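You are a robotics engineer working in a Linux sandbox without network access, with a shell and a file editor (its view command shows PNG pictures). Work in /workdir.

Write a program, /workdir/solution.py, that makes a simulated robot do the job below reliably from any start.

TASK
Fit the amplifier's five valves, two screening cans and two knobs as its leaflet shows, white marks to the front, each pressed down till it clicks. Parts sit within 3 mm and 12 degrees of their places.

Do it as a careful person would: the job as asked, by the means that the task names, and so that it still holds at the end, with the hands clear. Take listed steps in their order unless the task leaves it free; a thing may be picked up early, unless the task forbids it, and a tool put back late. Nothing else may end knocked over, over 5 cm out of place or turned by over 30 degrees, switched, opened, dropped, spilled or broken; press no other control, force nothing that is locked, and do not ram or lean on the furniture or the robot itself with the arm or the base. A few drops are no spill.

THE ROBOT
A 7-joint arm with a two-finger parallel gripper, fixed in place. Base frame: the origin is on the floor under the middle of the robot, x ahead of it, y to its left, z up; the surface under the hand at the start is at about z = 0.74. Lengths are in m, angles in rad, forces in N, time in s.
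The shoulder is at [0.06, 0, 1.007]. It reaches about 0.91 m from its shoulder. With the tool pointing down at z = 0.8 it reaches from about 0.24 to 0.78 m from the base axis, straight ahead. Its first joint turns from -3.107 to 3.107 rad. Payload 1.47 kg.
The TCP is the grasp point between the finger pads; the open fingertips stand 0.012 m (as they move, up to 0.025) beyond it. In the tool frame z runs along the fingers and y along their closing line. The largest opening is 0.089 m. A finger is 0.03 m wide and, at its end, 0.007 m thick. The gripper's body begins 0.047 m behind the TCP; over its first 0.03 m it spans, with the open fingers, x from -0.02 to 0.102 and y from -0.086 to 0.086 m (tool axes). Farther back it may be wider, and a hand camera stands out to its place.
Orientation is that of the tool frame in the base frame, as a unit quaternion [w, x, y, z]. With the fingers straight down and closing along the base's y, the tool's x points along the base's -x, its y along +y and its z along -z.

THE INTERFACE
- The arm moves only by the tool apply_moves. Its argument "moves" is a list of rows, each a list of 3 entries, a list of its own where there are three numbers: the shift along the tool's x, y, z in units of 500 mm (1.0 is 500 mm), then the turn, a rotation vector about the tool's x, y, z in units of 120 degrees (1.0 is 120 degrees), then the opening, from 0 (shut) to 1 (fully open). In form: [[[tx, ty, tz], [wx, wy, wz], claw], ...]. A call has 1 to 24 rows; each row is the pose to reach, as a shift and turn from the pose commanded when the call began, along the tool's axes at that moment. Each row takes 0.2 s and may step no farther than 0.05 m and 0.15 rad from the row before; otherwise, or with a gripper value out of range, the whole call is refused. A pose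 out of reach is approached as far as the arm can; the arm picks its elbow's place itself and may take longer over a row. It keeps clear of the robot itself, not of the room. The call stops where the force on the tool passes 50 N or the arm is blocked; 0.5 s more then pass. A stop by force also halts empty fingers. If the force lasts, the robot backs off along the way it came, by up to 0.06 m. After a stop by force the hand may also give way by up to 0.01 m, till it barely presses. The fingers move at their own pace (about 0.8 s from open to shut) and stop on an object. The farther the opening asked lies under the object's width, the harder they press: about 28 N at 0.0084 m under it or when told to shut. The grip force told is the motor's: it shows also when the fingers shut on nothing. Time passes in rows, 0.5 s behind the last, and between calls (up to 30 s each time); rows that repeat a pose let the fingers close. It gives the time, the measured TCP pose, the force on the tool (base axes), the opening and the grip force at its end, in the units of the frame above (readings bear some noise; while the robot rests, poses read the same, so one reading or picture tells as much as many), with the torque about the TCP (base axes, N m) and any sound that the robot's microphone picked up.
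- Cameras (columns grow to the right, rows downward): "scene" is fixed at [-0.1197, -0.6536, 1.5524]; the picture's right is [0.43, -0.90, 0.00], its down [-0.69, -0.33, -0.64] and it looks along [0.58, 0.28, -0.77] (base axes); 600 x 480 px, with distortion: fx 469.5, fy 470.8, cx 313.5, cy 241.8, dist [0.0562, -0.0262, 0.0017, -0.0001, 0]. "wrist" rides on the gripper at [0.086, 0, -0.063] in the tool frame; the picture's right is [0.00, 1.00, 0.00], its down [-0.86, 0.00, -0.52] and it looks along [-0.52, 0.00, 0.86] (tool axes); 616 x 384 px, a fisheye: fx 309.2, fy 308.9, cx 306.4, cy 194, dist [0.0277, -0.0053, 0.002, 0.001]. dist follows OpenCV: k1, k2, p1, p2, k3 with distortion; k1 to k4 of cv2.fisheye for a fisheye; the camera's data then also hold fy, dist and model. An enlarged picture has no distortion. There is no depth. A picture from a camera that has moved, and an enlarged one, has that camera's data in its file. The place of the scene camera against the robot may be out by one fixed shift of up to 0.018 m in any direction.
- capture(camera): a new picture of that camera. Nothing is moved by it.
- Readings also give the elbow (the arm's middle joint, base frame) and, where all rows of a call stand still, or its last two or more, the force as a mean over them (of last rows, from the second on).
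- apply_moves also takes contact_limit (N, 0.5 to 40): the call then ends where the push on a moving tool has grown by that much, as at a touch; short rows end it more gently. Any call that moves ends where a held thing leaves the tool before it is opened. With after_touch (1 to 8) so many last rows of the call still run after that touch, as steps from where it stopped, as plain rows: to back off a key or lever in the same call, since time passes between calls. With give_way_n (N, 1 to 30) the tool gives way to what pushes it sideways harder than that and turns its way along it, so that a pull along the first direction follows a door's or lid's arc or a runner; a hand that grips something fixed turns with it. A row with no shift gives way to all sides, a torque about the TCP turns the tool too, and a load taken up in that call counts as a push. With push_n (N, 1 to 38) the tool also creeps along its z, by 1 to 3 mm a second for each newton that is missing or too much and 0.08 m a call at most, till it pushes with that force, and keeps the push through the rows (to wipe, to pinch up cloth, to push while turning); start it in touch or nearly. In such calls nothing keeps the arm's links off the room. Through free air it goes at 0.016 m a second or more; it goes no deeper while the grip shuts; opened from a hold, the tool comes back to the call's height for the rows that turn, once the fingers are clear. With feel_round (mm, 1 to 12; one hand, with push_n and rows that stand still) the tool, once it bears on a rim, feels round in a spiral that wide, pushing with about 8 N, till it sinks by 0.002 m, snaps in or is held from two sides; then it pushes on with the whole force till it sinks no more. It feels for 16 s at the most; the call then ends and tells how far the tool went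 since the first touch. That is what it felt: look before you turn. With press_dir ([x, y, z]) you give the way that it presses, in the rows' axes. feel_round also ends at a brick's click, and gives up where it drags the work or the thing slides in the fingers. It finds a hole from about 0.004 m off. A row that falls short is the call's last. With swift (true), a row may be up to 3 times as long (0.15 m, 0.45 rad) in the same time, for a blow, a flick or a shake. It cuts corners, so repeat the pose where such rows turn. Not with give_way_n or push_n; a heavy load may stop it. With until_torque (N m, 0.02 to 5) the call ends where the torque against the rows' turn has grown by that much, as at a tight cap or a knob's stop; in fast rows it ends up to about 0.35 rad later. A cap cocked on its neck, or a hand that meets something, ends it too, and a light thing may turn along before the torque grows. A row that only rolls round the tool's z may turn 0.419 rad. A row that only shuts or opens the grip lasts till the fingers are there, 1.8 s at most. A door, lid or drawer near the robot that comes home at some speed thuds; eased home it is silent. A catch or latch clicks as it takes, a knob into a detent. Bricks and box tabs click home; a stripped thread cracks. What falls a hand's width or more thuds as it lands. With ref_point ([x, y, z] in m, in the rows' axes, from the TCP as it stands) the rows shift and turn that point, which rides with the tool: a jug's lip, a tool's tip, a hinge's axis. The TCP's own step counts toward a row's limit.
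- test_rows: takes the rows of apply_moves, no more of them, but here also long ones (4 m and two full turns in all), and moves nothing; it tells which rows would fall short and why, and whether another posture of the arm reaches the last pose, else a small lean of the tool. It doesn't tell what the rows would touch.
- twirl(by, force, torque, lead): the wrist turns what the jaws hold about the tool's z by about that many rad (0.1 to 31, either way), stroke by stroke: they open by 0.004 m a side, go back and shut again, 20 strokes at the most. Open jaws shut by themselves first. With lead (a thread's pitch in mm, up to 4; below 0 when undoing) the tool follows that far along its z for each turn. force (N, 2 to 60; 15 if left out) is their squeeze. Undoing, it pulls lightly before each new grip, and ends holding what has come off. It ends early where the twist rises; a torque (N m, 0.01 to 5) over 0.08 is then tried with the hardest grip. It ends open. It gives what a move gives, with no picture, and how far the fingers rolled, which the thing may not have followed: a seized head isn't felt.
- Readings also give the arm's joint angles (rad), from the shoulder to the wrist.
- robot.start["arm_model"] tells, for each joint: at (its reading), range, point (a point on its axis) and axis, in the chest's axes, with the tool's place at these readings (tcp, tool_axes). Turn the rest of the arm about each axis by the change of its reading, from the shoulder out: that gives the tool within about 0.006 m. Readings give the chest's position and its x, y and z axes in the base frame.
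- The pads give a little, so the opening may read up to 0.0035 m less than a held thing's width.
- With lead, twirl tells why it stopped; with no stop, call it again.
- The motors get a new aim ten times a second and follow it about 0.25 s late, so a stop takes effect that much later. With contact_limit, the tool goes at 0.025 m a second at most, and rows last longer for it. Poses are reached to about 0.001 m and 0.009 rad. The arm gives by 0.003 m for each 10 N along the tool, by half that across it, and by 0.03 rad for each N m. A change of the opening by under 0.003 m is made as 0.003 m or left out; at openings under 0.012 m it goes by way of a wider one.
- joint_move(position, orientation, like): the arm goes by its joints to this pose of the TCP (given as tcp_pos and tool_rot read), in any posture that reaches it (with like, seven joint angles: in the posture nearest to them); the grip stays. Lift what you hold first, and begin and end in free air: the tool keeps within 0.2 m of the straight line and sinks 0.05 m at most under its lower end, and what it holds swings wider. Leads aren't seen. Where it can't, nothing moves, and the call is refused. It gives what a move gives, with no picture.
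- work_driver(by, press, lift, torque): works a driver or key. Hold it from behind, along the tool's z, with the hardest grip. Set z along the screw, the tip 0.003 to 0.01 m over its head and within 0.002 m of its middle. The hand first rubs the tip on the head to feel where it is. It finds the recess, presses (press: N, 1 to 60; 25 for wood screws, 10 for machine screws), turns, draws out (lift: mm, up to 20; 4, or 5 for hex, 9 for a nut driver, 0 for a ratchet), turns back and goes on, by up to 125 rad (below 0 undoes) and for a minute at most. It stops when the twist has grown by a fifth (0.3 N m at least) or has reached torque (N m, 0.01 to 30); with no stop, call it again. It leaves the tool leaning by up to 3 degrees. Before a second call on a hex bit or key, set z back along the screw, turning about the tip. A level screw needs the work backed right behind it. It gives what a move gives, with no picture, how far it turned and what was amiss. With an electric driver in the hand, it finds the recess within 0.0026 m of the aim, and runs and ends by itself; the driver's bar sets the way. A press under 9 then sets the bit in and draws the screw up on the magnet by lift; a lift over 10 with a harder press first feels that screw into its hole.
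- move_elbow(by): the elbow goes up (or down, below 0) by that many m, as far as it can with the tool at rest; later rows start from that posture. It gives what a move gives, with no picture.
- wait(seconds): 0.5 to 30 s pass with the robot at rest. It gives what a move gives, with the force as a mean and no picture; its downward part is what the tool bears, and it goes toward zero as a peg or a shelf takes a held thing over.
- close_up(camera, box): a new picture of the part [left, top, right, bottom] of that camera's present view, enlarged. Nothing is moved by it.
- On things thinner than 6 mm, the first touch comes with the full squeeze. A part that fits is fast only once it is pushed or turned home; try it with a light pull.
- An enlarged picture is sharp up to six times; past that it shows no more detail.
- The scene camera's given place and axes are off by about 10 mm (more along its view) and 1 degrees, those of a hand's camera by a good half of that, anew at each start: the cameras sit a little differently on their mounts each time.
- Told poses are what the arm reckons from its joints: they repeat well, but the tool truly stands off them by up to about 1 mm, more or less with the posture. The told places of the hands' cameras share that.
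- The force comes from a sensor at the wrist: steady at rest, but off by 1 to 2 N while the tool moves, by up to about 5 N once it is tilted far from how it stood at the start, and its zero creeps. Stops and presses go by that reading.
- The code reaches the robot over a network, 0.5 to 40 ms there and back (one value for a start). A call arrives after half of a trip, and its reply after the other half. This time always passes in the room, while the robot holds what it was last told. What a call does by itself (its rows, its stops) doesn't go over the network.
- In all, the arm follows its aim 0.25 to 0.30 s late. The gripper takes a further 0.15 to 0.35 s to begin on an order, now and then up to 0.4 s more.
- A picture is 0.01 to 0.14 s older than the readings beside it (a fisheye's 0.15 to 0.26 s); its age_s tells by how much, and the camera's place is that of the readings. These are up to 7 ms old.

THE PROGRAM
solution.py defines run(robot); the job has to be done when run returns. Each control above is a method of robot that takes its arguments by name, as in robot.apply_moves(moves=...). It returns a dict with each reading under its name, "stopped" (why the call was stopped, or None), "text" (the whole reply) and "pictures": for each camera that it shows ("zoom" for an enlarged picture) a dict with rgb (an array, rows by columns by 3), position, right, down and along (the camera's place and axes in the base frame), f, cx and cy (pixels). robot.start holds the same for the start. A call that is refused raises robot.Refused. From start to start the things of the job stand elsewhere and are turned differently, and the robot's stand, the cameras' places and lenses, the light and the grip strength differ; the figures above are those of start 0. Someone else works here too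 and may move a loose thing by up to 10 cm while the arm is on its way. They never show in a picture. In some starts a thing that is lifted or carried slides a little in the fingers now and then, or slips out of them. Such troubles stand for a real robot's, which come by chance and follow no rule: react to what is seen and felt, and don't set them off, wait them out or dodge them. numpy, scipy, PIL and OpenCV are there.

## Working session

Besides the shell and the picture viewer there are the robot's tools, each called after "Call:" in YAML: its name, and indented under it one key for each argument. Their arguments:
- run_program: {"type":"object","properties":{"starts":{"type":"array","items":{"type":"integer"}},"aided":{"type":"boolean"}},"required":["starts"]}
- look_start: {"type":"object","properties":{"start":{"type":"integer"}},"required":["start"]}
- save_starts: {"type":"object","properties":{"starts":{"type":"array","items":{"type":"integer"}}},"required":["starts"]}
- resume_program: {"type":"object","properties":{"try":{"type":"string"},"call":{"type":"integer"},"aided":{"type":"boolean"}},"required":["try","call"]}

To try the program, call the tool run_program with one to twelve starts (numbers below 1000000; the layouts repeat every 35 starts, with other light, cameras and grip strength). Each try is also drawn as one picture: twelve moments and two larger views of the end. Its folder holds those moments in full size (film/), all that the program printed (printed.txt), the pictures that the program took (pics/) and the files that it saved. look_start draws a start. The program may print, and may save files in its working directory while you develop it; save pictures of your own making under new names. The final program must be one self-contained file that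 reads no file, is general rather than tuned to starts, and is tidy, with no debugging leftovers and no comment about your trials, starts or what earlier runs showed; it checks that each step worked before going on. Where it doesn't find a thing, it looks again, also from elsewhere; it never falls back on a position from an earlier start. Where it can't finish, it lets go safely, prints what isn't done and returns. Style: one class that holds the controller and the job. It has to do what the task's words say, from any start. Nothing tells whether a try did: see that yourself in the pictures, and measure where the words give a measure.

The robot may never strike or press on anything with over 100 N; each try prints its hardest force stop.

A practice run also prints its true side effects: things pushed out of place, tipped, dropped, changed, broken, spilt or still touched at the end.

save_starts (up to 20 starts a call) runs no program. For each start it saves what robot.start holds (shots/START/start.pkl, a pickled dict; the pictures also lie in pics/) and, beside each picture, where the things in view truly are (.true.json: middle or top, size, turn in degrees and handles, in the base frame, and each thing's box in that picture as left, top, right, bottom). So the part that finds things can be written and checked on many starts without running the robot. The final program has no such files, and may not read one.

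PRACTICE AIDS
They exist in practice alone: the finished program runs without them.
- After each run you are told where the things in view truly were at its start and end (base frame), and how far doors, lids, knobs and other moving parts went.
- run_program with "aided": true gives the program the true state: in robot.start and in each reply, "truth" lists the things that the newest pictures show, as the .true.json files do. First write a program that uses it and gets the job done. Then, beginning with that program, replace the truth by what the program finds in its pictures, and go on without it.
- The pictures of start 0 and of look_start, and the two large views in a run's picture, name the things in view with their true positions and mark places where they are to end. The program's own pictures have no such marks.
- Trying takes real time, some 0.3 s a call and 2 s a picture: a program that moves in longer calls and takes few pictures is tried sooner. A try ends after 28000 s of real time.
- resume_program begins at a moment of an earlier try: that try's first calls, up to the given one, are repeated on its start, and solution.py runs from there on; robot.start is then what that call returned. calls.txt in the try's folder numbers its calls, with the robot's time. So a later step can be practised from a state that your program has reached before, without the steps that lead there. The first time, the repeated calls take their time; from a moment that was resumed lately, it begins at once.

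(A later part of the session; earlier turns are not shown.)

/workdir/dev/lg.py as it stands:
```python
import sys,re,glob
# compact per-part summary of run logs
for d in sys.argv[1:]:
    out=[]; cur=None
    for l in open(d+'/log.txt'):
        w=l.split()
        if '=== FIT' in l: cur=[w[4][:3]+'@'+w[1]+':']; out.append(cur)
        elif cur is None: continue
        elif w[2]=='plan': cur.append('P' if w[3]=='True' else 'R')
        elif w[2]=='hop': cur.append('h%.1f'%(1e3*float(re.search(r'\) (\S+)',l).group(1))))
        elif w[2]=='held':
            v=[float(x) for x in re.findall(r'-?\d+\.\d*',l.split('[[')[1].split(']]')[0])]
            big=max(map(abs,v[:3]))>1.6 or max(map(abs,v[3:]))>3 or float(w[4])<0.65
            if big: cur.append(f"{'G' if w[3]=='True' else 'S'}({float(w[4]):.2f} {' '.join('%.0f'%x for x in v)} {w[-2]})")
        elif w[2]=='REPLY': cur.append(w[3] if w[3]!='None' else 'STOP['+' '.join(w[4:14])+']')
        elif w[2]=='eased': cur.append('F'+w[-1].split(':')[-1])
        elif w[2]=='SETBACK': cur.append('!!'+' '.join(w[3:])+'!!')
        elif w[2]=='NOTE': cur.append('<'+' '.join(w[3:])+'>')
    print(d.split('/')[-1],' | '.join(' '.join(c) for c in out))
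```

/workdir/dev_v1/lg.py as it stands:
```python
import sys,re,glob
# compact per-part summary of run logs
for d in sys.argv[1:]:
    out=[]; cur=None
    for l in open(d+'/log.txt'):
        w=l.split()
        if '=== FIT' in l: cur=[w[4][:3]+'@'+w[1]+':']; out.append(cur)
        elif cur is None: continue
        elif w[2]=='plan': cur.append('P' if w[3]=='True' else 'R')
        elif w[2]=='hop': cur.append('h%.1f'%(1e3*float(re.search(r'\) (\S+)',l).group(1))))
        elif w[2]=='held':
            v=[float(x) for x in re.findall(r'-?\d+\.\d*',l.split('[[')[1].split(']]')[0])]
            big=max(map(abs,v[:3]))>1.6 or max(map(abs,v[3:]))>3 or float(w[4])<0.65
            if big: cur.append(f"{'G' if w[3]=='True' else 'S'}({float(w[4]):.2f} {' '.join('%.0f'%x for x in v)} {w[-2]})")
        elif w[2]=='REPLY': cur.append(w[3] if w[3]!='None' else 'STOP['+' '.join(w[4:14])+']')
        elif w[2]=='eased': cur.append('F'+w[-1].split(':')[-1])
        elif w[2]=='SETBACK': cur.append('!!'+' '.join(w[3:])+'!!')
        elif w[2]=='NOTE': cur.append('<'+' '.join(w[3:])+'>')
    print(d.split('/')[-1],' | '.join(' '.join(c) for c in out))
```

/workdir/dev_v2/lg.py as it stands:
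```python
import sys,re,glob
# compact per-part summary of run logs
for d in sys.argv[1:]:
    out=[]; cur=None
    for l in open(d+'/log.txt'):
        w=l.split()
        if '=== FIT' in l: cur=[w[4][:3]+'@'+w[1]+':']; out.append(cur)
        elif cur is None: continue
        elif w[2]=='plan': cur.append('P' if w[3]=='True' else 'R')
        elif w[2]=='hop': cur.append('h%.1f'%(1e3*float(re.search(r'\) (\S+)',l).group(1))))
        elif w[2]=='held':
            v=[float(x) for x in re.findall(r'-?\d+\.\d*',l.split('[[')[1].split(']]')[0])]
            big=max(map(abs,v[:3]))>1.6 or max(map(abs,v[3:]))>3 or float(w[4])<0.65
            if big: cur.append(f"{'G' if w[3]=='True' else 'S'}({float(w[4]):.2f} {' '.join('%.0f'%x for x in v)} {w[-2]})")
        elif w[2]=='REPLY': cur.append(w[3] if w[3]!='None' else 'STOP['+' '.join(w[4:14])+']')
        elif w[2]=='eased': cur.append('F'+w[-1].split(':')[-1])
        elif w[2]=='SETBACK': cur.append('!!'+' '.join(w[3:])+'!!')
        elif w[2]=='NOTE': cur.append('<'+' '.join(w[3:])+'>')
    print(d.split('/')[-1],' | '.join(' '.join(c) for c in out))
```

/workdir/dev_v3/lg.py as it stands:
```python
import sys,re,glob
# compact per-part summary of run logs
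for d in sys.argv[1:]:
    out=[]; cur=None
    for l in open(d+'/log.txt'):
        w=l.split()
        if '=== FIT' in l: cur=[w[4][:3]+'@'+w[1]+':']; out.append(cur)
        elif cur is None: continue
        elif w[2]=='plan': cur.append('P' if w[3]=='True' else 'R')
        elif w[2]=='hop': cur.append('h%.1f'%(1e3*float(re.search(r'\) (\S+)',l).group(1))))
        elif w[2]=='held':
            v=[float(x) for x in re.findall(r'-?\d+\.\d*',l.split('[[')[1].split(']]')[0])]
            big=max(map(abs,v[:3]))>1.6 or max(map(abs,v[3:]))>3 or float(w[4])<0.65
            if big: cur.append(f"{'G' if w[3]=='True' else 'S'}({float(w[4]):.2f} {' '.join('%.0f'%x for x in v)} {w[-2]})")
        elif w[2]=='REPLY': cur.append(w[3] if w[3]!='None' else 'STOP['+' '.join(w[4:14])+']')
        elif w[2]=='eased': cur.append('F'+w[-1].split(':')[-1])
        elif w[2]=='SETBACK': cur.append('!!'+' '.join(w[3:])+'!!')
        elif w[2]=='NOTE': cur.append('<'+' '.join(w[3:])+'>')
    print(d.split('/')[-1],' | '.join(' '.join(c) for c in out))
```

```bash
cd /workdir && python dev/lg.py runs/039* | sed 's/|/\n /g' | cut -c1-200; grep -A14 "FIT knob" runs/039_start107/log.txt | cut -c1-170 | head -40
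```

```text
039_start105 bro@c35: P h1.0 snap F20/4 
  bla@c79: P h1.4 snap F24/5 
  bla@c124: P h1.0 snap F24/5 
  red@c172: P G(0.91 -0 2 0 -0 0 -1 d20) h1.1 snap F22/5 
  red@c218: P h1.0 snap F24/4 
  scr@c261: P S(0.92 2 0 1 0 0 0 d31) h1.8 snap F16/4 
  scr@c309: R P h16.0 h1.0 S(0.94 2 -1 0 -0 -2 0 d43) F13/0 snap F27/5 
  kno@c418: P h1.2 snap F22/6 
  kno@c463: P h0.8 snap F23/1
039_start106 bro@c35: P S(0.96 0 -1 0 -0 -0 -3 d6) h0.1 snap F25/4 
  bla@c82: P h0.9 snap F24/4 
  bla@c128: P S(0.96 -0 0 0 -0 -0 7 d16) h1.4 snap F23/6 
  red@c174: P h1.0 snap F24/5 
  red@c218: P S(0.92 0 -0 -0 0 -0 -4 d26) h0.7 snap F21/2 
  scr@c255: R !!the screening can was not where it had been!! 
  scr@c281: R S(0.83 4 -0 0 -0 -5 -0 d35) R P h1.5 snap F18/5 
  scr@c393: R S(0.91 1 -0 -2 -0 -2 -0 d49) R P h1.6 F18/1 snap F25/7 
  kno@c536: P h10.2 h3.4 F26/5 snap F27/5 
  kno@c608: P h8.3 h2.5 snap F21/4
039_start107 bro@c35: P h0.9 snap F23/2 
  bla@c73: P h1.0 snap F24/4 
  bla@c116: P h1.6 snap F24/5 
  red@c163: P h1.4 snap F24/5 
  red@c208: P h0.8 snap F24/5 
  scr@c250: P h1.8 snap F17/6 
  scr@c299: P h16.0 h3.1 snap F24/5 
  kno@c351: P h10.5 h3.2 snap F25/3 
  kno@c398: P h0.7 snap F20/6
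039_start108 bro@c35: P h1.2 snap F20/3 
  bla@c78: P h1.5 snap F23/4 
  bla@c120: P h1.1 snap F22/3 
  red@c164: P h0.5 snap F24/4 
  red@c216: P h1.1 snap F21/2 
  scr@c263: P h0.5 snap F17/1 
  scr@c314: P h1.7 snap F17/4 
  kno@c361: P S(0.90 0 -0 0 -0 0 -7 d45) h1.0 snap F24/6 
  kno@c406: P h0.6 snap F28/4
039_start109 bro@c35: P h0.8 snap F24/4 
  bla@c84: P h1.2 snap F23/3 
  bla@c132: P G(0.92 -2 -1 -0 -0 -0 0 d15) h1.1 snap F24/2 
  red@c180: P h1.2 snap F23/2 
  red@c228: P h1.7 snap F22/2 
  scr@c276: R P h1.4 snap F18/1 
  scr@c357: P S(0.91 -0 2 0 0 0 0 d41) h1.3 snap F19/3 
  kno@c411: P h0.5 snap F26/5 
  kno@c449: P h0.5 snap F23/5
039_start110 bro@c41: P h1.1 snap F24/8 
  bla@c86: P G(0.95 -2 0 -0 -0 -0 1 d12) h1.0 snap F23/4 
  bla@c131: P h1.1 snap F23/5 
  red@c175: P h0.9 snap F22/3 
  red@c219: P h1.1 snap F24/5 
  scr@c260: P h1.3 snap F17/6 
  scr@c310: P h1.1 snap F14/2 
  kno@c361: P h0.4 snap F24/5 
  kno@c403: P h0.6 snap F27/5
509s c351 === FIT knob [ 68. -80. -12.]
527s c359 refit knob 0.7641 [[446.3 330.  741.2] [ 0.1  0.  -0. ]] d40 0.0623
527s c359 plan True [[ 0.  0. 30.] [179.6 -12.6  -0. ]] [[532.3  59.7 791. ] [  0.   0. 180.]] [-0.  0.  0.]
538s c363 refit knob 0.8135 [[0.2 0.  0.2] [-0. -0.  0.]] d41 0.0456
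552s c376 held True 0.9110 [[-0.1 -0.6 -0. ] [-0.  -0.5 -0.2]] d42 0.0236
561s c380 held False 0.9103 [[-0.5 -0.4  0.2] [ 0.1 -0.  -0.1]] d43 0.0236
561s c380 goal tick 0.0009 [[ 67.4 -80.1 -12. ] [0. 0. 0.]]
564s c382 hop (0, 0, 0) 0.0105 [[-0.3 -0.1 10.5] [-0.  -0.1  0.1]]
568s c384 hop (9, 9, 9) 0.0032 [[0.7 0.  3.2] [0.1 0.9 0.1]]
568s c385 held False 0.8938 [[ 0.1 -0.3 -0. ] [-0.4 -3.   2.1]] d44 0.0236
568s c385 off [[ 0.8 -0.3  3.2] [-0.3 -2.2  2.2]]
575s c393 REPLY snap None [[530.6  59.2 818.8] [ 12.1 177.1  -0.2]] 0.0232 [-3.3 -0.4 25.2]
577s c396 eased 0.8188 [5.7 1.4 2.2]  822.1:2/1 821.9:6/3 821.7:9/4 821.6:14/4 821.3:17/4 820.9:21/4 819.8:22/3 818.8:25/3
580s c398 === FIT knob [ 68.  80. -12.]
602s c406 refit knob 0.8138 [[ 629.1 -387.7  741.2] [ 0.1 -0.  -0. ]] d45 0.0464
602s c406 plan True [[ 0.  0. 30.] [179.6  12.6   0. ]] [[ 532.3 -100.3  791. ] [  0.   0. 180.]] [ 0. -0. -0.]
615s c410 refit knob 0.8527 [[-0.1 -0.2  0.3] [ 0. -0. -0.]] d46 0.0464
630s c423 held True 0.8886 [[ 0.5 -0.3 -0.1] [ 0.1 -0.2  0.2]] d47 0.0236
638s c427 held False 0.9111 [[ 0.1 -0.2 -0.1] [ 0.  -0.  -0.2]] d48 0.0236
638s c427 goal tick 0.0009 [[ 67.6  80.  -12. ] [0. 0. 0.]]
645s c433 hop (0, 0, 0) 0.0007 [[0.1 0.  0.7] [-0.  -0.1 -0. ]]
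645s c434 held False 0.8980 [[ 0.1 -0.1 -0. ] [-0.  -0.1  0. ]] d49 0.0236
645s c434 off [[ 0.2 -0.   0.7] [-0.  -0.1  0. ]]
649s c439 REPLY snap None [[ 532.3 -100.9  821.3] [-12.4 179.    0. ]] 0.0236 [-5.9  0.8 19.8]
651s c442 eased 0.8213 [ 4.  -0.8  0.2]  822.5:4/2 822.4:10/3 822.3:13/4 822.2:18/5 821.3:20/6
```

```bash
cd /workdir && python dev/final.py && python -m pyflakes solution.py 2>&1 | head; grep -n "open(\|pickle\|print(\|import " solution.py; grep -n "#" solution.py | grep -v "# ----" | cut -c1-170; grep -n -i "start\|trial\|run " solution.py | cut -c1-150
```

```text
no doc: ['unit', 'inverse', 'rotation_vector', 'wrap', 'is_upright', 'middle_of', 'run', '__init__', 'loose_parts', 'forget']
1475 lines
python3.13: No module named pyflakes
11:import re
12:from functools import cache
13:from itertools import cycle, product
14:from types import SimpleNamespace as Record
16:import cv2
17:import numpy as np
18:from scipy.optimize import least_squares
19:from scipy.spatial.transform import Rotation
1447:                print(f"Setback: {trouble}.")
1470:        print("Not fitted: " + ", ".join(seat.kind.name for seat in waiting) if waiting else "All parts are fitted.")
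25:# The amplifier, in the chassis frame.
30:TRANSFORMER_BOX = MM * np.array([[-95, 68, -70], [-30, 150, 42]])  # and its mirror image
31:RACK_BOX = MM * np.array([[-40, -34, -30], [40, 34, 0]])  # the piece of a rack round one hole, from its mouth
32:TICK = MM * np.array([22, 0, -4])  # the red tick on the plate, from its shaft
35:# Searching: the sides to look from, in degrees, and the places to look at, in the chassis frame.
39:# The hand, in the tool frame.
45:# Taking and fitting.
46:OPEN_MARGIN = 22 * MM  # how much wider than a part the fingers open
47:APPROACH = 50 * MM  # how far behind a grasp the hand stops to look
48:GUARD = 12  # the push, in N, that ends a move near the work
49:KNOB_FALL = 14 * MM  # how far over the table a knob that is being righted may be let go of
50:LEANS = (0, 8, 16, 24, 32, -8, -16, -24)  # of the hand on an upright part, in degrees
234:# Landmarks: a red valve on its socket, for the cans, and the mouth of a hole in a rack.
892:        sector = 6 if kind is KNOB else len(poses)  # a toppled knob looks much alike when it is turned
1033:        if kind is CAN and part.pose[2, 2] < -0.98:  # on its head, it is best taken so that it can be laid down
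1038:            if not is_upright(part.pose):  # a leaning finger reaches deepest with its lower corner
303:        run = (r1 - r0) * outward + (z1 - z0) * UP
365:    """How well the edges in the views run along a part's outline: 1 at best, 0 by chance."""
574:        self.note(robot.start)
585:        model, chest = robot.start["arm_model"], np.array(robot.start["chest position"])
736:            (start, first), (end, last) = self.raised(self.tool, height), self.raised(pose, height)
740:        if np.linalg.norm(start[:3, 3] - self.tool[:3, 3]) > 0.005:
741:            self.move(start)
770:        lens = self.robot.start["pictures"]["wrist"]
799:        height, width = self.robot.start["pictures"]["scene"]["rgb"].shape[:2]
1272:        start = self.tool[2, 3]
1275:            if self.clicked or load[2] > most or start - self.tool[2, 3] > 5 * MM:
```

Call:
run_program:
  starts: [111,112,113,114,115,116,117,118]

```text
start 111: the program ran to its end; ended at 741 s after 492 calls; force stops 0; side effects: none; picture: runs/040_start111/film.png
truly, at the start (base frame, m): brown based valve middle [0.687, 0.163, 0.798], turned -71.0 degrees; black based valve middle [0.612, 0.164, 0.796], turned -41.0 degrees; black based valve middle [0.64, -0.308, 0.796], turned -142.0 degrees; red valve middle [0.565, -0.305, 0.784], turned -57.0 degrees; red valve middle [0.537, 0.166, 0.784], turned -126.0 degrees; screening can middle [0.579, 0.241, 0.78], turned -80.0 degrees; screening can middle [0.584, -0.439, 0.78], turned -124.0 degrees; pointer knob middle [0.428, 0.265, 0.749], turned -112.0 degrees; pointer knob middle [0.458, -0.426, 0.749], turned -17.0 degrees; long valve rack middle [0.612, 0.164, 0.751], turned -91.0 degrees; amplifier chassis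 middle [0.6, -0.07, 0.792], turned -90.0 degrees
truly, at the end (base frame, m): brown based valve middle [0.656, -0.07, 0.838], turned -90.0 degrees; black based valve middle [0.588, -0.03, 0.836], turned -90.0 degrees; black based valve middle [0.588, -0.11, 0.836], turned -89.0 degrees; red valve middle [0.588, -0.19, 0.824], turned -89.0 degrees; screening can middle [0.588, 0.05, 0.826], turned 131.0 degrees; screening can middle [0.588, -0.19, 0.826], turned 86.0 degrees; pointer knob middle [0.531, 0.01, 0.799], turned -90.0 degrees; pointer knob middle [0.531, -0.15, 0.799], turned -93.0 degrees; amplifier chassis middle [0.6, -0.07, 0.792], turned -90.0 degrees; short valve rack middle [0.603, -0.307, 0.751], turned -92.0 degrees; amplifier leaflet middle [0.88, -0.108, 0.873], turned -92.0 degrees; long valve rack middle [0.612, 0.164, 0.751], turned -91.0 degrees
Setback: the knob was not where it had been.
All parts are fitted.

start 112: the program ran to its end; ended at 722 s after 473 calls; force stops 0; side effects: none; picture: runs/040_start112/film.png
truly, at the start (base frame, m): brown based valve middle [0.633, 0.226, 0.798], turned -68.0 degrees; black based valve middle [0.558, 0.223, 0.796], turned -38.0 degrees; black based valve middle [0.578, -0.26, 0.796], turned -146.0 degrees; red valve middle [0.504, -0.252, 0.784], turned -61.0 degrees; red valve middle [0.483, 0.22, 0.784], turned -123.0 degrees; screening can middle [0.712, 0.216, 0.78], turned -72.0 degrees; screening can middle [0.673, -0.31, 0.78], turned -100.0 degrees; pointer knob middle [0.37, 0.215, 0.749], turned -162.0 degrees; pointer knob middle [0.608, -0.39, 0.749], turned 155.0 degrees; amplifier chassis middle [0.6, -0.02, 0.792], turned -90.0 degrees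; long valve rack middle [0.558, 0.223, 0.751], turned -88.0 degrees; short valve rack middle [0.541, -0.256, 0.751], turned -96.0 degrees
truly, at the end (base frame, m): brown based valve middle [0.656, -0.02, 0.838], turned -90.0 degrees; black based valve middle [0.588, 0.02, 0.836], turned -90.0 degrees; black based valve middle [0.588, -0.06, 0.836], turned -91.0 degrees; red valve middle [0.588, -0.14, 0.824], turned -89.0 degrees; red valve middle [0.588, 0.1, 0.824], turned -89.0 degrees; screening can middle [0.588, 0.1, 0.826], turned -162.0 degrees; screening can middle [0.588, -0.14, 0.826], turned 109.0 degrees; pointer knob middle [0.531, 0.06, 0.799], turned -90.0 degrees; pointer knob middle [0.531, -0.1, 0.799], turned -90.0 degrees; amplifier chassis middle [0.6, -0.02, 0.792], turned -90.0 degrees; short valve rack middle [0.541, -0.256, 0.751], turned -96.0 degrees; amplifier leaflet middle [0.831, -0.057, 0.873], turned -95.0 degrees; long valve rack middle [0.558, 0.223, 0.751], turned -88.0 degrees
Setback: the knob was not where it had been.
All parts are fitted.

start 113: the program ran to its end; ended at 678 s after 466 calls; force stops 0; side effects: none; picture: runs/040_start113/film.png
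truly, at the start (base frame, m): brown based valve middle [0.67, 0.105, 0.798], turned -72.0 degrees; black based valve middle [0.595, 0.108, 0.796], turned -42.0 degrees; black based valve middle [0.656, -0.362, 0.796], turned -135.0 degrees; red valve middle [0.581, -0.369, 0.784], turned -50.0 degrees; red valve middle [0.52, 0.111, 0.784], turned -127.0 degrees; screening can middle [0.664, 0.214, 0.78], turned -88.0 degrees; screening can middle [0.492, -0.345, 0.78], turned -107.0 degrees; pointer knob middle [0.484, 0.208, 0.749], turned -68.0 degrees; pointer knob middle [0.59, -0.464, 0.749], turned -10.0 degrees; amplifier chassis middle [0.6, -0.12, 0.792], turned -90.0 degrees; long valve rack middle [0.595, 0.108, 0.751], turned -92.0 degrees
truly, at the end (base frame, m): brown based valve middle [0.656, -0.12, 0.838], turned -90.0 degrees; black based valve middle [0.588, -0.08, 0.836], turned -90.0 degrees; black based valve middle [0.588, -0.16, 0.836], turned -90.0 degrees; red valve middle [0.588, -0.24, 0.824], turned -89.0 degrees; red valve middle [0.588, 0.0, 0.824], turned -90.0 degrees; screening can middle [0.588, 0.0, 0.826], turned 119.0 degrees; screening can middle [0.588, -0.24, 0.826], turned 103.0 degrees; pointer knob middle [0.531, -0.04, 0.799], turned -89.0 degrees; pointer knob middle [0.531, -0.2, 0.799], turned -89.0 degrees; amplifier chassis middle [0.6, -0.12, 0.792], turned -90.0 degrees; short valve rack middle [0.618, -0.365, 0.751], turned -85.0 degrees; amplifier leaflet middle [0.833, -0.143, 0.873], turned -88.0 degrees; long valve rack middle [0.595, 0.108, 0.751], turned -92.0 degrees
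All parts are fitted.

start 114: the program ran to its end; ended at 738 s after 505 calls; force stops 0; side effects: none; picture: runs/040_start114/film.png
truly, at the start (base frame, m): brown based valve middle [0.629, 0.319, 0.798], turned -70.0 degrees; black based valve middle [0.554, 0.319, 0.796], turned -40.0 degrees; black based valve middle [0.57, -0.163, 0.796], turned -139.0 degrees; red valve middle [0.495, -0.164, 0.784], turned -54.0 degrees; red valve middle [0.479, 0.32, 0.784], turned -125.0 degrees; screening can middle [0.614, 0.441, 0.78], turned -59.0 degrees; screening can middle [0.691, -0.223, 0.78], turned -85.0 degrees; pointer knob middle [0.471, 0.403, 0.749], turned -137.0 degrees; pointer knob middle [0.524, -0.256, 0.749], turned -19.0 degrees; short valve rack middle [0.533, -0.164, 0.751], turned -89.0 degrees; amplifier chassis middle [0.6, 0.08, 0.792], turned -90.0 degrees
truly, at the end (base frame, m): brown based valve middle [0.656, 0.08, 0.838], turned -90.0 degrees; black based valve middle [0.588, 0.12, 0.836], turned -89.0 degrees; black based valve middle [0.588, 0.04, 0.836], turned -90.0 degrees; red valve middle [0.588, -0.04, 0.824], turned -90.0 degrees; screening can middle [0.588, 0.2, 0.826], turned 166.0 degrees; screening can middle [0.588, -0.04, 0.826], turned 139.0 degrees; pointer knob middle [0.531, 0.16, 0.799], turned -90.0 degrees; pointer knob middle [0.531, 0.0, 0.799], turned -90.0 degrees; amplifier chassis middle [0.6, 0.08, 0.792], turned -90.0 degrees; short valve rack middle [0.533, -0.164, 0.751], turned -89.0 degrees; amplifier leaflet middle [0.868, 0.071, 0.873], turned -86.0 degrees; long valve rack middle [0.554, 0.32, 0.751], turned -90.0 degrees
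Setback: the screening can was not where it had been.
All parts are fitted.

start 115: the program ran to its end; ended at 667 s after 476 calls; force stops 0; side effects: none; picture: runs/040_start115/film.png
truly, at the start (base frame, m): brown based valve middle [0.732, 0.165, 0.798], turned -65.0 degrees; black based valve middle [0.658, 0.159, 0.796], turned -35.0 degrees; black based valve middle [0.623, -0.316, 0.796], turned -146.0 degrees; red valve middle [0.549, -0.307, 0.784], turned -61.0 degrees; red valve middle [0.583, 0.152, 0.784], turned -120.0 degrees; screening can middle [0.688, 0.277, 0.78], turned -63.0 degrees; screening can middle [0.64, -0.391, 0.78], turned -96.0 degrees; pointer knob middle [0.607, 0.267, 0.749], turned -124.0 degrees; pointer knob middle [0.441, -0.28, 0.749], turned 158.0 degrees; short valve rack middle [0.586, -0.311, 0.751], turned -96.0 degrees
truly, at the end (base frame, m): brown based valve middle [0.706, -0.07, 0.838], turned -90.0 degrees; black based valve middle [0.638, -0.03, 0.836], turned -91.0 degrees; black based valve middle [0.638, -0.11, 0.836], turned -89.0 degrees; red valve middle [0.638, -0.19, 0.824], turned -90.0 degrees; red valve middle [0.638, 0.05, 0.824], turned -90.0 degrees; screening can middle [0.638, 0.05, 0.826], turned 147.0 degrees; screening can middle [0.638, -0.19, 0.826], turned 113.0 degrees; pointer knob middle [0.581, 0.01, 0.799], turned -91.0 degrees; pointer knob middle [0.581, -0.15, 0.799], turned -90.0 degrees; amplifier chassis middle [0.65, -0.07, 0.792], turned -90.0 degrees; short valve rack middle [0.586, -0.311, 0.751], turned -96.0 degrees; long valve rack middle [0.658, 0.159, 0.751], turned -85.0 degrees; amplifier leaflet middle [0.947, -0.047, 0.873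], turned -89.0 degrees
All parts are fitted.

start 116: the program ran to its end; ended at 816 s after 584 calls; force stops 0; side effects: none; picture: runs/040_start116/film.png
truly, at the start (base frame, m): brown based valve middle [0.666, 0.259, 0.798], turned -72.0 degrees; black based valve middle [0.591, 0.261, 0.796], turned -42.0 degrees; black based valve middle [0.646, -0.204, 0.796], turned -138.0 degrees; red valve middle [0.571, -0.206, 0.784], turned -53.0 degrees; red valve middle [0.516, 0.264, 0.784], turned -127.0 degrees; screening can middle [0.588, 0.385, 0.76], turned -105.0 degrees; screening can middle [0.574, -0.308, 0.78], turned -99.0 degrees; pointer knob middle [0.415, 0.313, 0.749], turned -172.0 degrees; pointer knob middle [0.419, -0.212, 0.749], turned -3.0 degrees; long valve rack middle [0.591, 0.261, 0.751], turned -92.0 degrees; amplifier chassis middle [0.6, 0.03, 0.792], turned -90.0 degrees
truly, at the end (base frame, m): brown based valve middle [0.656, 0.03, 0.838], turned -90.0 degrees; black based valve middle [0.588, 0.07, 0.836], turned -90.0 degrees; black based valve middle [0.588, -0.01, 0.836], turned -90.0 degrees; red valve middle [0.588, -0.09, 0.824], turned -90.0 degrees; screening can middle [0.588, 0.15, 0.826], turned 18.0 degrees; screening can middle [0.588, -0.09, 0.826], turned 109.0 degrees; pointer knob middle [0.531, 0.11, 0.799], turned -90.0 degrees; pointer knob middle [0.531, -0.05, 0.799], turned -93.0 degrees; amplifier chassis middle [0.6, 0.03, 0.792], turned -90.0 degrees; short valve rack middle [0.609, -0.205, 0.751], turned -88.0 degrees; long valve rack middle [0.591, 0.261, 0.751], turned -92.0 degrees; amplifier leaflet middle [0.89, 0.13, 0.873], turned -90.0 degrees
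All parts are fitted.

start 117: the program ran to its end; ended at 644 s after 463 calls; force stops 0; side effects: none; picture: runs/040_start117/film.png
truly, at the start (base frame, m): brown based valve middle [0.709, 0.117, 0.798], turned -67.0 degrees; black based valve middle [0.634, 0.114, 0.796], turned -37.0 degrees; black based valve middle [0.637, -0.347, 0.796], turned -140.0 degrees; red valve middle [0.562, -0.346, 0.784], turned -55.0 degrees; red valve middle [0.559, 0.111, 0.784], turned -122.0 degrees; screening can middle [0.624, 0.217, 0.78], turned -99.0 degrees; screening can middle [0.721, -0.412, 0.78], turned -73.0 degrees; pointer knob middle [0.493, 0.225, 0.749], turned 178.0 degrees; pointer knob middle [0.583, -0.476, 0.749], turned 41.0 degrees; amplifier chassis middle [0.65, -0.12, 0.792], turned -90.0 degrees
truly, at the end (base frame, m): brown based valve middle [0.706, -0.12, 0.838], turned -90.0 degrees; black based valve middle [0.638, -0.08, 0.836], turned -90.0 degrees; black based valve middle [0.638, -0.16, 0.836], turned -90.0 degrees; red valve middle [0.638, -0.24, 0.824], turned -89.0 degrees; red valve middle [0.638, 0.0, 0.824], turned -90.0 degrees; screening can middle [0.638, 0.0, 0.826], turned 110.0 degrees; screening can middle [0.638, -0.24, 0.826], turned 123.0 degrees; pointer knob middle [0.581, -0.04, 0.799], turned -91.0 degrees; pointer knob middle [0.581, -0.2, 0.799], turned -90.0 degrees; amplifier chassis middle [0.65, -0.12, 0.792], turned -90.0 degrees; short valve rack middle [0.6, -0.346, 0.751], turned -90.0 degrees; long valve rack middle [0.634, 0.114, 0.751], turned -87.0 degrees; amplifier leaflet middle [0.932, -0.113, 0.873], turned -96.0 degrees
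All parts are fitted.

start 118: the program ran to its end; ended at 893 s after 589 calls; force stops 0; side effects: none; picture: runs/040_start118/film.png
truly, at the start (base frame, m): brown based valve middle [0.631, 0.073, 0.798], turned -65.0 degrees; black based valve middle [0.556, 0.067, 0.796], turned -35.0 degrees; black based valve middle [0.62, -0.399, 0.796], turned -137.0 degrees; red valve middle [0.545, -0.403, 0.784], turned -52.0 degrees; red valve middle [0.481, 0.06, 0.784], turned -120.0 degrees; screening can middle [0.603, 0.204, 0.76], turned -11.0 degrees; screening can middle [0.642, -0.499, 0.76], turned -97.0 degrees; pointer knob middle [0.462, 0.174, 0.749], turned -120.0 degrees; pointer knob middle [0.438, -0.396, 0.749], turned -2.0 degrees
truly, at the end (base frame, m): brown based valve middle [0.656, -0.17, 0.838], turned -90.0 degrees; black based valve middle [0.588, -0.13, 0.836], turned -90.0 degrees; black based valve middle [0.588, -0.21, 0.836], turned -89.0 degrees; red valve middle [0.588, -0.29, 0.824], turned -90.0 degrees; red valve middle [0.588, -0.05, 0.824], turned -90.0 degrees; screening can middle [0.588, -0.05, 0.826], turned 25.0 degrees; screening can middle [0.588, -0.29, 0.826], turned 30.0 degrees; pointer knob middle [0.531, -0.09, 0.799], turned -95.0 degrees; pointer knob middle [0.531, -0.25, 0.799], turned -90.0 degrees; amplifier chassis middle [0.6, -0.17, 0.792], turned -90.0 degrees; short valve rack middle [0.583, -0.401, 0.751], turned -87.0 degrees; amplifier leaflet middle [0.865, -0.285, 0.873], turned -97.0 degrees; long valve rack middle [0.556, 0.067, 0.751], turned -85.0 degrees
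Setback: the knob was not where it had been.
All parts are fitted.
```

Call:
run_program:
  starts: [119,120,121,122,123,124,125]

```text
start 119: the program ran to its end; ended at 885 s after 597 calls; force stops 0; side effects: none; picture: runs/041_start119/film.png
truly, at the start (base frame, m): brown based valve middle [0.684, 0.172, 0.798], turned -72.0 degrees; black based valve middle [0.609, 0.175, 0.796], turned -42.0 degrees; black based valve middle [0.6, -0.311, 0.796], turned -147.0 degrees; red valve middle [0.525, -0.302, 0.784], turned -62.0 degrees; red valve middle [0.534, 0.178, 0.784], turned -127.0 degrees; screening can middle [0.657, 0.269, 0.78], turned -81.0 degrees; screening can middle [0.656, -0.423, 0.76], turned 119.0 degrees; pointer knob middle [0.461, 0.26, 0.749], turned 47.0 degrees; pointer knob middle [0.426, -0.285, 0.749], turned 1.0 degrees; amplifier chassis middle [0.6, -0.07, 0.792], turned -90.0 degrees; short valve rack middle [0.563, -0.307, 0.751], turned -97.0 degrees
truly, at the end (base frame, m): brown based valve middle [0.656, -0.07, 0.838], turned -90.0 degrees; black based valve middle [0.588, -0.03, 0.836], turned -89.0 degrees; black based valve middle [0.588, -0.11, 0.836], turned -90.0 degrees; red valve middle [0.588, -0.19, 0.824], turned -90.0 degrees; red valve middle [0.588, 0.05, 0.824], turned -91.0 degrees; screening can middle [0.588, 0.05, 0.826], turned 130.0 degrees; screening can middle [0.588, -0.19, 0.826], turned 109.0 degrees; pointer knob middle [0.531, 0.01, 0.799], turned -90.0 degrees; pointer knob middle [0.531, -0.15, 0.799], turned -90.0 degrees; amplifier chassis middle [0.6, -0.07, 0.792], turned -90.0 degrees; short valve rack middle [0.563, -0.307, 0.751], turned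 -97.0 degrees; amplifier leaflet middle [0.895, -0.179, 0.873], turned -88.0 degrees; long valve rack middle [0.609, 0.175, 0.751], turned -92.0 degrees
Setback: the screening can was not where it had been.
All parts are fitted.

start 120: the program ran to its end; ended at 705 s after 473 calls; force stops 0; side effects: none; picture: runs/041_start120/film.png
truly, at the start (base frame, m): brown based valve middle [0.697, 0.227, 0.798], turned -66.0 degrees; black based valve middle [0.622, 0.221, 0.796], turned -36.0 degrees; black based valve middle [0.548, -0.248, 0.796], turned -140.0 degrees; red valve middle [0.473, -0.249, 0.784], turned -55.0 degrees; red valve middle [0.547, 0.216, 0.784], turned -121.0 degrees; screening can middle [0.58, 0.306, 0.78], turned -61.0 degrees; screening can middle [0.667, -0.3, 0.78], turned -102.0 degrees; pointer knob middle [0.395, 0.178, 0.749], turned -142.0 degrees; pointer knob middle [0.604, -0.346, 0.749], turned -43.0 degrees; amplifier chassis middle [0.6, -0.02, 0.792], turned -90.0 degrees; short valve rack middle [0.51, -0.248, 0.751], turned -90.0 degrees
truly, at the end (base frame, m): brown based valve middle [0.656, -0.02, 0.838], turned -90.0 degrees; black based valve middle [0.588, 0.02, 0.836], turned -89.0 degrees; black based valve middle [0.588, -0.06, 0.836], turned -89.0 degrees; red valve middle [0.588, -0.14, 0.824], turned -89.0 degrees; red valve middle [0.588, 0.1, 0.824], turned -90.0 degrees; screening can middle [0.588, 0.1, 0.826], turned 152.0 degrees; screening can middle [0.588, -0.14, 0.826], turned 106.0 degrees; pointer knob middle [0.531, 0.06, 0.799], turned -86.0 degrees; pointer knob middle [0.531, -0.1, 0.799], turned -90.0 degrees; amplifier chassis middle [0.6, -0.02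, 0.792], turned -90.0 degrees; short valve rack middle [0.51, -0.248, 0.751], turned -90.0 degrees; long valve rack middle [0.622, 0.221, 0.751], turned -86.0 degrees; amplifier leaflet middle [0.907, 0.063, 0.873], turned -92.0 degrees
All parts are fitted.

start 121: the program ran to its end; ended at 734 s after 488 calls; force stops 0; side effects: none; picture: runs/041_start121/film.png
truly, at the start (base frame, m): brown based valve middle [0.697, 0.128, 0.798], turned -65.0 degrees; black based valve middle [0.623, 0.122, 0.796], turned -35.0 degrees; black based valve middle [0.581, -0.362, 0.796], turned -139.0 degrees; red valve middle [0.506, -0.363, 0.784], turned -54.0 degrees; red valve middle [0.548, 0.117, 0.784], turned -120.0 degrees; screening can middle [0.451, 0.21, 0.78], turned -92.0 degrees; screening can middle [0.628, -0.478, 0.78], turned -116.0 degrees; pointer knob middle [0.396, 0.148, 0.749], turned -70.0 degrees; pointer knob middle [0.404, -0.358, 0.749], turned -68.0 degrees; amplifier chassis middle [0.6, -0.12, 0.792], turned -90.0 degrees; long valve rack middle [0.623, 0.122, 0.751], turned -85.0 degrees
truly, at the end (base frame, m): brown based valve middle [0.656, -0.12, 0.838], turned -90.0 degrees; black based valve middle [0.588, -0.08, 0.836], turned -90.0 degrees; black based valve middle [0.588, -0.16, 0.836], turned -90.0 degrees; red valve middle [0.588, -0.24, 0.824], turned -89.0 degrees; red valve middle [0.588, 0.0, 0.824], turned -90.0 degrees; screening can middle [0.588, 0.0, 0.826], turned 118.0 degrees; screening can middle [0.588, -0.24, 0.826], turned 87.0 degrees; pointer knob middle [0.531, -0.04, 0.799], turned -90.0 degrees; pointer knob middle [0.531, -0.2, 0.799], turned -90.0 degrees; amplifier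 chassis middle [0.6, -0.12, 0.792], turned -90.0 degrees; short valve rack middle [0.543, -0.363, 0.751], turned -89.0 degrees; amplifier leaflet middle [0.885, -0.198, 0.873], turned -96.0 degrees; long valve rack middle [0.623, 0.122, 0.751], turned -85.0 degrees
All parts are fitted.

start 122: the program ran to its end; ended at 808 s after 558 calls; force stops 0; side effects: none; picture: runs/041_start122/film.png
truly, at the start (base frame, m): brown based valve middle [0.66, 0.07, 0.798], turned -70.0 degrees; black based valve middle [0.585, 0.07, 0.796], turned -40.0 degrees; black based valve middle [0.6, -0.402, 0.796], turned -145.0 degrees; red valve middle [0.525, -0.396, 0.784], turned -60.0 degrees; red valve middle [0.51, 0.07, 0.784], turned -125.0 degrees; screening can middle [0.637, 0.152, 0.76], turned 157.0 degrees; screening can middle [0.603, -0.539, 0.78], turned -69.0 degrees; pointer knob middle [0.395, 0.067, 0.749], turned -140.0 degrees; pointer knob middle [0.457, -0.514, 0.749], turned 128.0 degrees; short valve rack middle [0.562, -0.399, 0.751], turned -95.0 degrees
truly, at the end (base frame, m): brown based valve middle [0.656, -0.17, 0.838], turned -90.0 degrees; black based valve middle [0.588, -0.13, 0.836], turned -90.0 degrees; black based valve middle [0.588, -0.21, 0.836], turned -90.0 degrees; red valve middle [0.588, -0.29, 0.824], turned -90.0 degrees; red valve middle [0.588, -0.05, 0.824], turned -90.0 degrees; screening can middle [0.588, -0.05, 0.826], turned 41.0 degrees; screening can middle [0.588, -0.29, 0.826], turned 126.0 degrees; pointer knob middle [0.531, -0.09, 0.799], turned -92.0 degrees; pointer knob middle [0.531, -0.25, 0.799], turned -90.0 degrees; amplifier chassis middle [0.6, -0.17, 0.792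], turned -90.0 degrees; short valve rack middle [0.562, -0.399, 0.751], turned -95.0 degrees; amplifier leaflet middle [0.836, -0.167, 0.873], turned -94.0 degrees; long valve rack middle [0.585, 0.07, 0.751], turned -90.0 degrees
All parts are fitted.

start 123: the program ran to its end; ended at 791 s after 511 calls; force stops 0; side effects: none; picture: runs/041_start123/film.png
truly, at the start (base frame, m): brown based valve middle [0.713, 0.208, 0.798], turned -75.0 degrees; black based valve middle [0.638, 0.215, 0.796], turned -45.0 degrees; black based valve middle [0.663, -0.251, 0.796], turned -130.0 degrees; red valve middle [0.589, -0.264, 0.784], turned -45.0 degrees; red valve middle [0.564, 0.222, 0.784], turned -130.0 degrees; screening can middle [0.618, 0.309, 0.78], turned -110.0 degrees; screening can middle [0.661, -0.402, 0.76], turned -37.0 degrees; pointer knob middle [0.424, 0.32, 0.749], turned -123.0 degrees; pointer knob middle [0.496, -0.273, 0.749], turned -97.0 degrees; short valve rack middle [0.626, -0.257, 0.751], turned -80.0 degrees
truly, at the end (base frame, m): brown based valve middle [0.656, -0.02, 0.838], turned -90.0 degrees; black based valve middle [0.588, 0.02, 0.836], turned -89.0 degrees; black based valve middle [0.588, -0.06, 0.836], turned -90.0 degrees; red valve middle [0.588, 0.1, 0.824], turned -90.0 degrees; screening can middle [0.588, 0.1, 0.826], turned 101.0 degrees; screening can middle [0.588, -0.14, 0.826], turned 20.0 degrees; pointer knob middle [0.531, 0.06, 0.799], turned -89.0 degrees; pointer knob middle [0.531, -0.1, 0.799], turned -91.0 degrees; amplifier chassis middle [0.6, -0.02, 0.792], turned -90.0 degrees; short valve rack middle [0.626, -0.257, 0.751], turned -80.0 degrees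; long valve rack middle [0.638, 0.215, 0.751], turned -95.0 degrees; amplifier leaflet middle [0.897, -0.013, 0.873], turned -91.0 degrees
All parts are fitted.

start 124: the program ran to its end; ended at 734 s after 490 calls; force stops 0; side effects: none; picture: runs/041_start124/film.png
truly, at the start (base frame, m): brown based valve middle [0.623, 0.167, 0.798], turned -67.0 degrees; black based valve middle [0.548, 0.163, 0.796], turned -37.0 degrees; black based valve middle [0.617, -0.297, 0.796], turned -138.0 degrees; red valve middle [0.542, -0.3, 0.784], turned -53.0 degrees; red valve middle [0.474, 0.158, 0.784], turned -122.0 degrees; screening can middle [0.555, 0.259, 0.78], turned -77.0 degrees; screening can middle [0.642, -0.399, 0.78], turned -83.0 degrees; pointer knob middle [0.483, 0.309, 0.749], turned -160.0 degrees; pointer knob middle [0.574, -0.394, 0.749], turned -18.0 degrees; amplifier chassis middle [0.55, -0.07, 0.792], turned -90.0 degrees; long valve rack middle [0.548, 0.163, 0.751], turned -87.0 degrees; short valve rack middle [0.58, -0.299, 0.751], turned -88.0 degrees
truly, at the end (base frame, m): brown based valve middle [0.606, -0.07, 0.838], turned -90.0 degrees; black based valve middle [0.538, -0.03, 0.836], turned -90.0 degrees; black based valve middle [0.538, -0.11, 0.836], turned -90.0 degrees; red valve middle [0.538, -0.19, 0.824], turned -90.0 degrees; red valve middle [0.538, 0.05, 0.824], turned -91.0 degrees; screening can middle [0.538, 0.05, 0.826], turned 130.0 degrees; screening can middle [0.538, -0.19, 0.826], turned 129.0 degrees; pointer knob middle [0.481, 0.01, 0.799], turned -91.0 degrees; pointer knob middle [0.481, -0.15, 0.799], turned -90.0 degrees; amplifier chassis middle [0.55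, -0.07, 0.792], turned -90.0 degrees; short valve rack middle [0.58, -0.299, 0.751], turned -88.0 degrees; long valve rack middle [0.548, 0.163, 0.751], turned -87.0 degrees; amplifier leaflet middle [0.862, 0.032, 0.873], turned -89.0 degrees
All parts are fitted.

start 125: the program ran to its end; ended at 861 s after 574 calls; force stops 0; side effects: none; picture: runs/041_start125/film.png
truly, at the start (base frame, m): brown based valve middle [0.582, 0.174, 0.798], turned -70.0 degrees; black based valve middle [0.507, 0.174, 0.796], turned -40.0 degrees; black based valve middle [0.541, -0.299, 0.796], turned -143.0 degrees; red valve middle [0.467, -0.295, 0.784], turned -58.0 degrees; red valve middle [0.432, 0.174, 0.784], turned -125.0 degrees; screening can middle [0.538, 0.284, 0.78], turned -94.0 degrees; screening can middle [0.613, -0.427, 0.76], turned 145.0 degrees; pointer knob middle [0.34, 0.153, 0.749], turned -129.0 degrees; pointer knob middle [0.359, -0.366, 0.749], turned -143.0 degrees; short valve rack middle [0.504, -0.297, 0.751], turned -93.0 degrees; amplifier chassis middle [0.55, -0.07, 0.792], turned -90.0 degrees
truly, at the end (base frame, m): brown based valve middle [0.606, -0.07, 0.838], turned -90.0 degrees; black based valve middle [0.538, -0.03, 0.836], turned -90.0 degrees; black based valve middle [0.538, -0.11, 0.836], turned -89.0 degrees; red valve middle [0.538, -0.19, 0.824], turned -90.0 degrees; red valve middle [0.538, 0.05, 0.824], turned -90.0 degrees; screening can middle [0.538, 0.05, 0.826], turned 109.0 degrees; screening can middle [0.538, -0.19, 0.826], turned 40.0 degrees; pointer knob middle [0.481, 0.01, 0.799], turned -91.0 degrees; pointer knob middle [0.481, -0.15, 0.799], turned -88.0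 degrees; amplifier chassis middle [0.55, -0.07, 0.792], turned -90.0 degrees; short valve rack middle [0.504, -0.297, 0.751], turned -93.0 degrees; amplifier leaflet middle [0.799, -0.147, 0.873], turned -90.0 degrees; long valve rack middle [0.507, 0.174, 0.751], turned -90.0 degrees
All parts are fitted.
```

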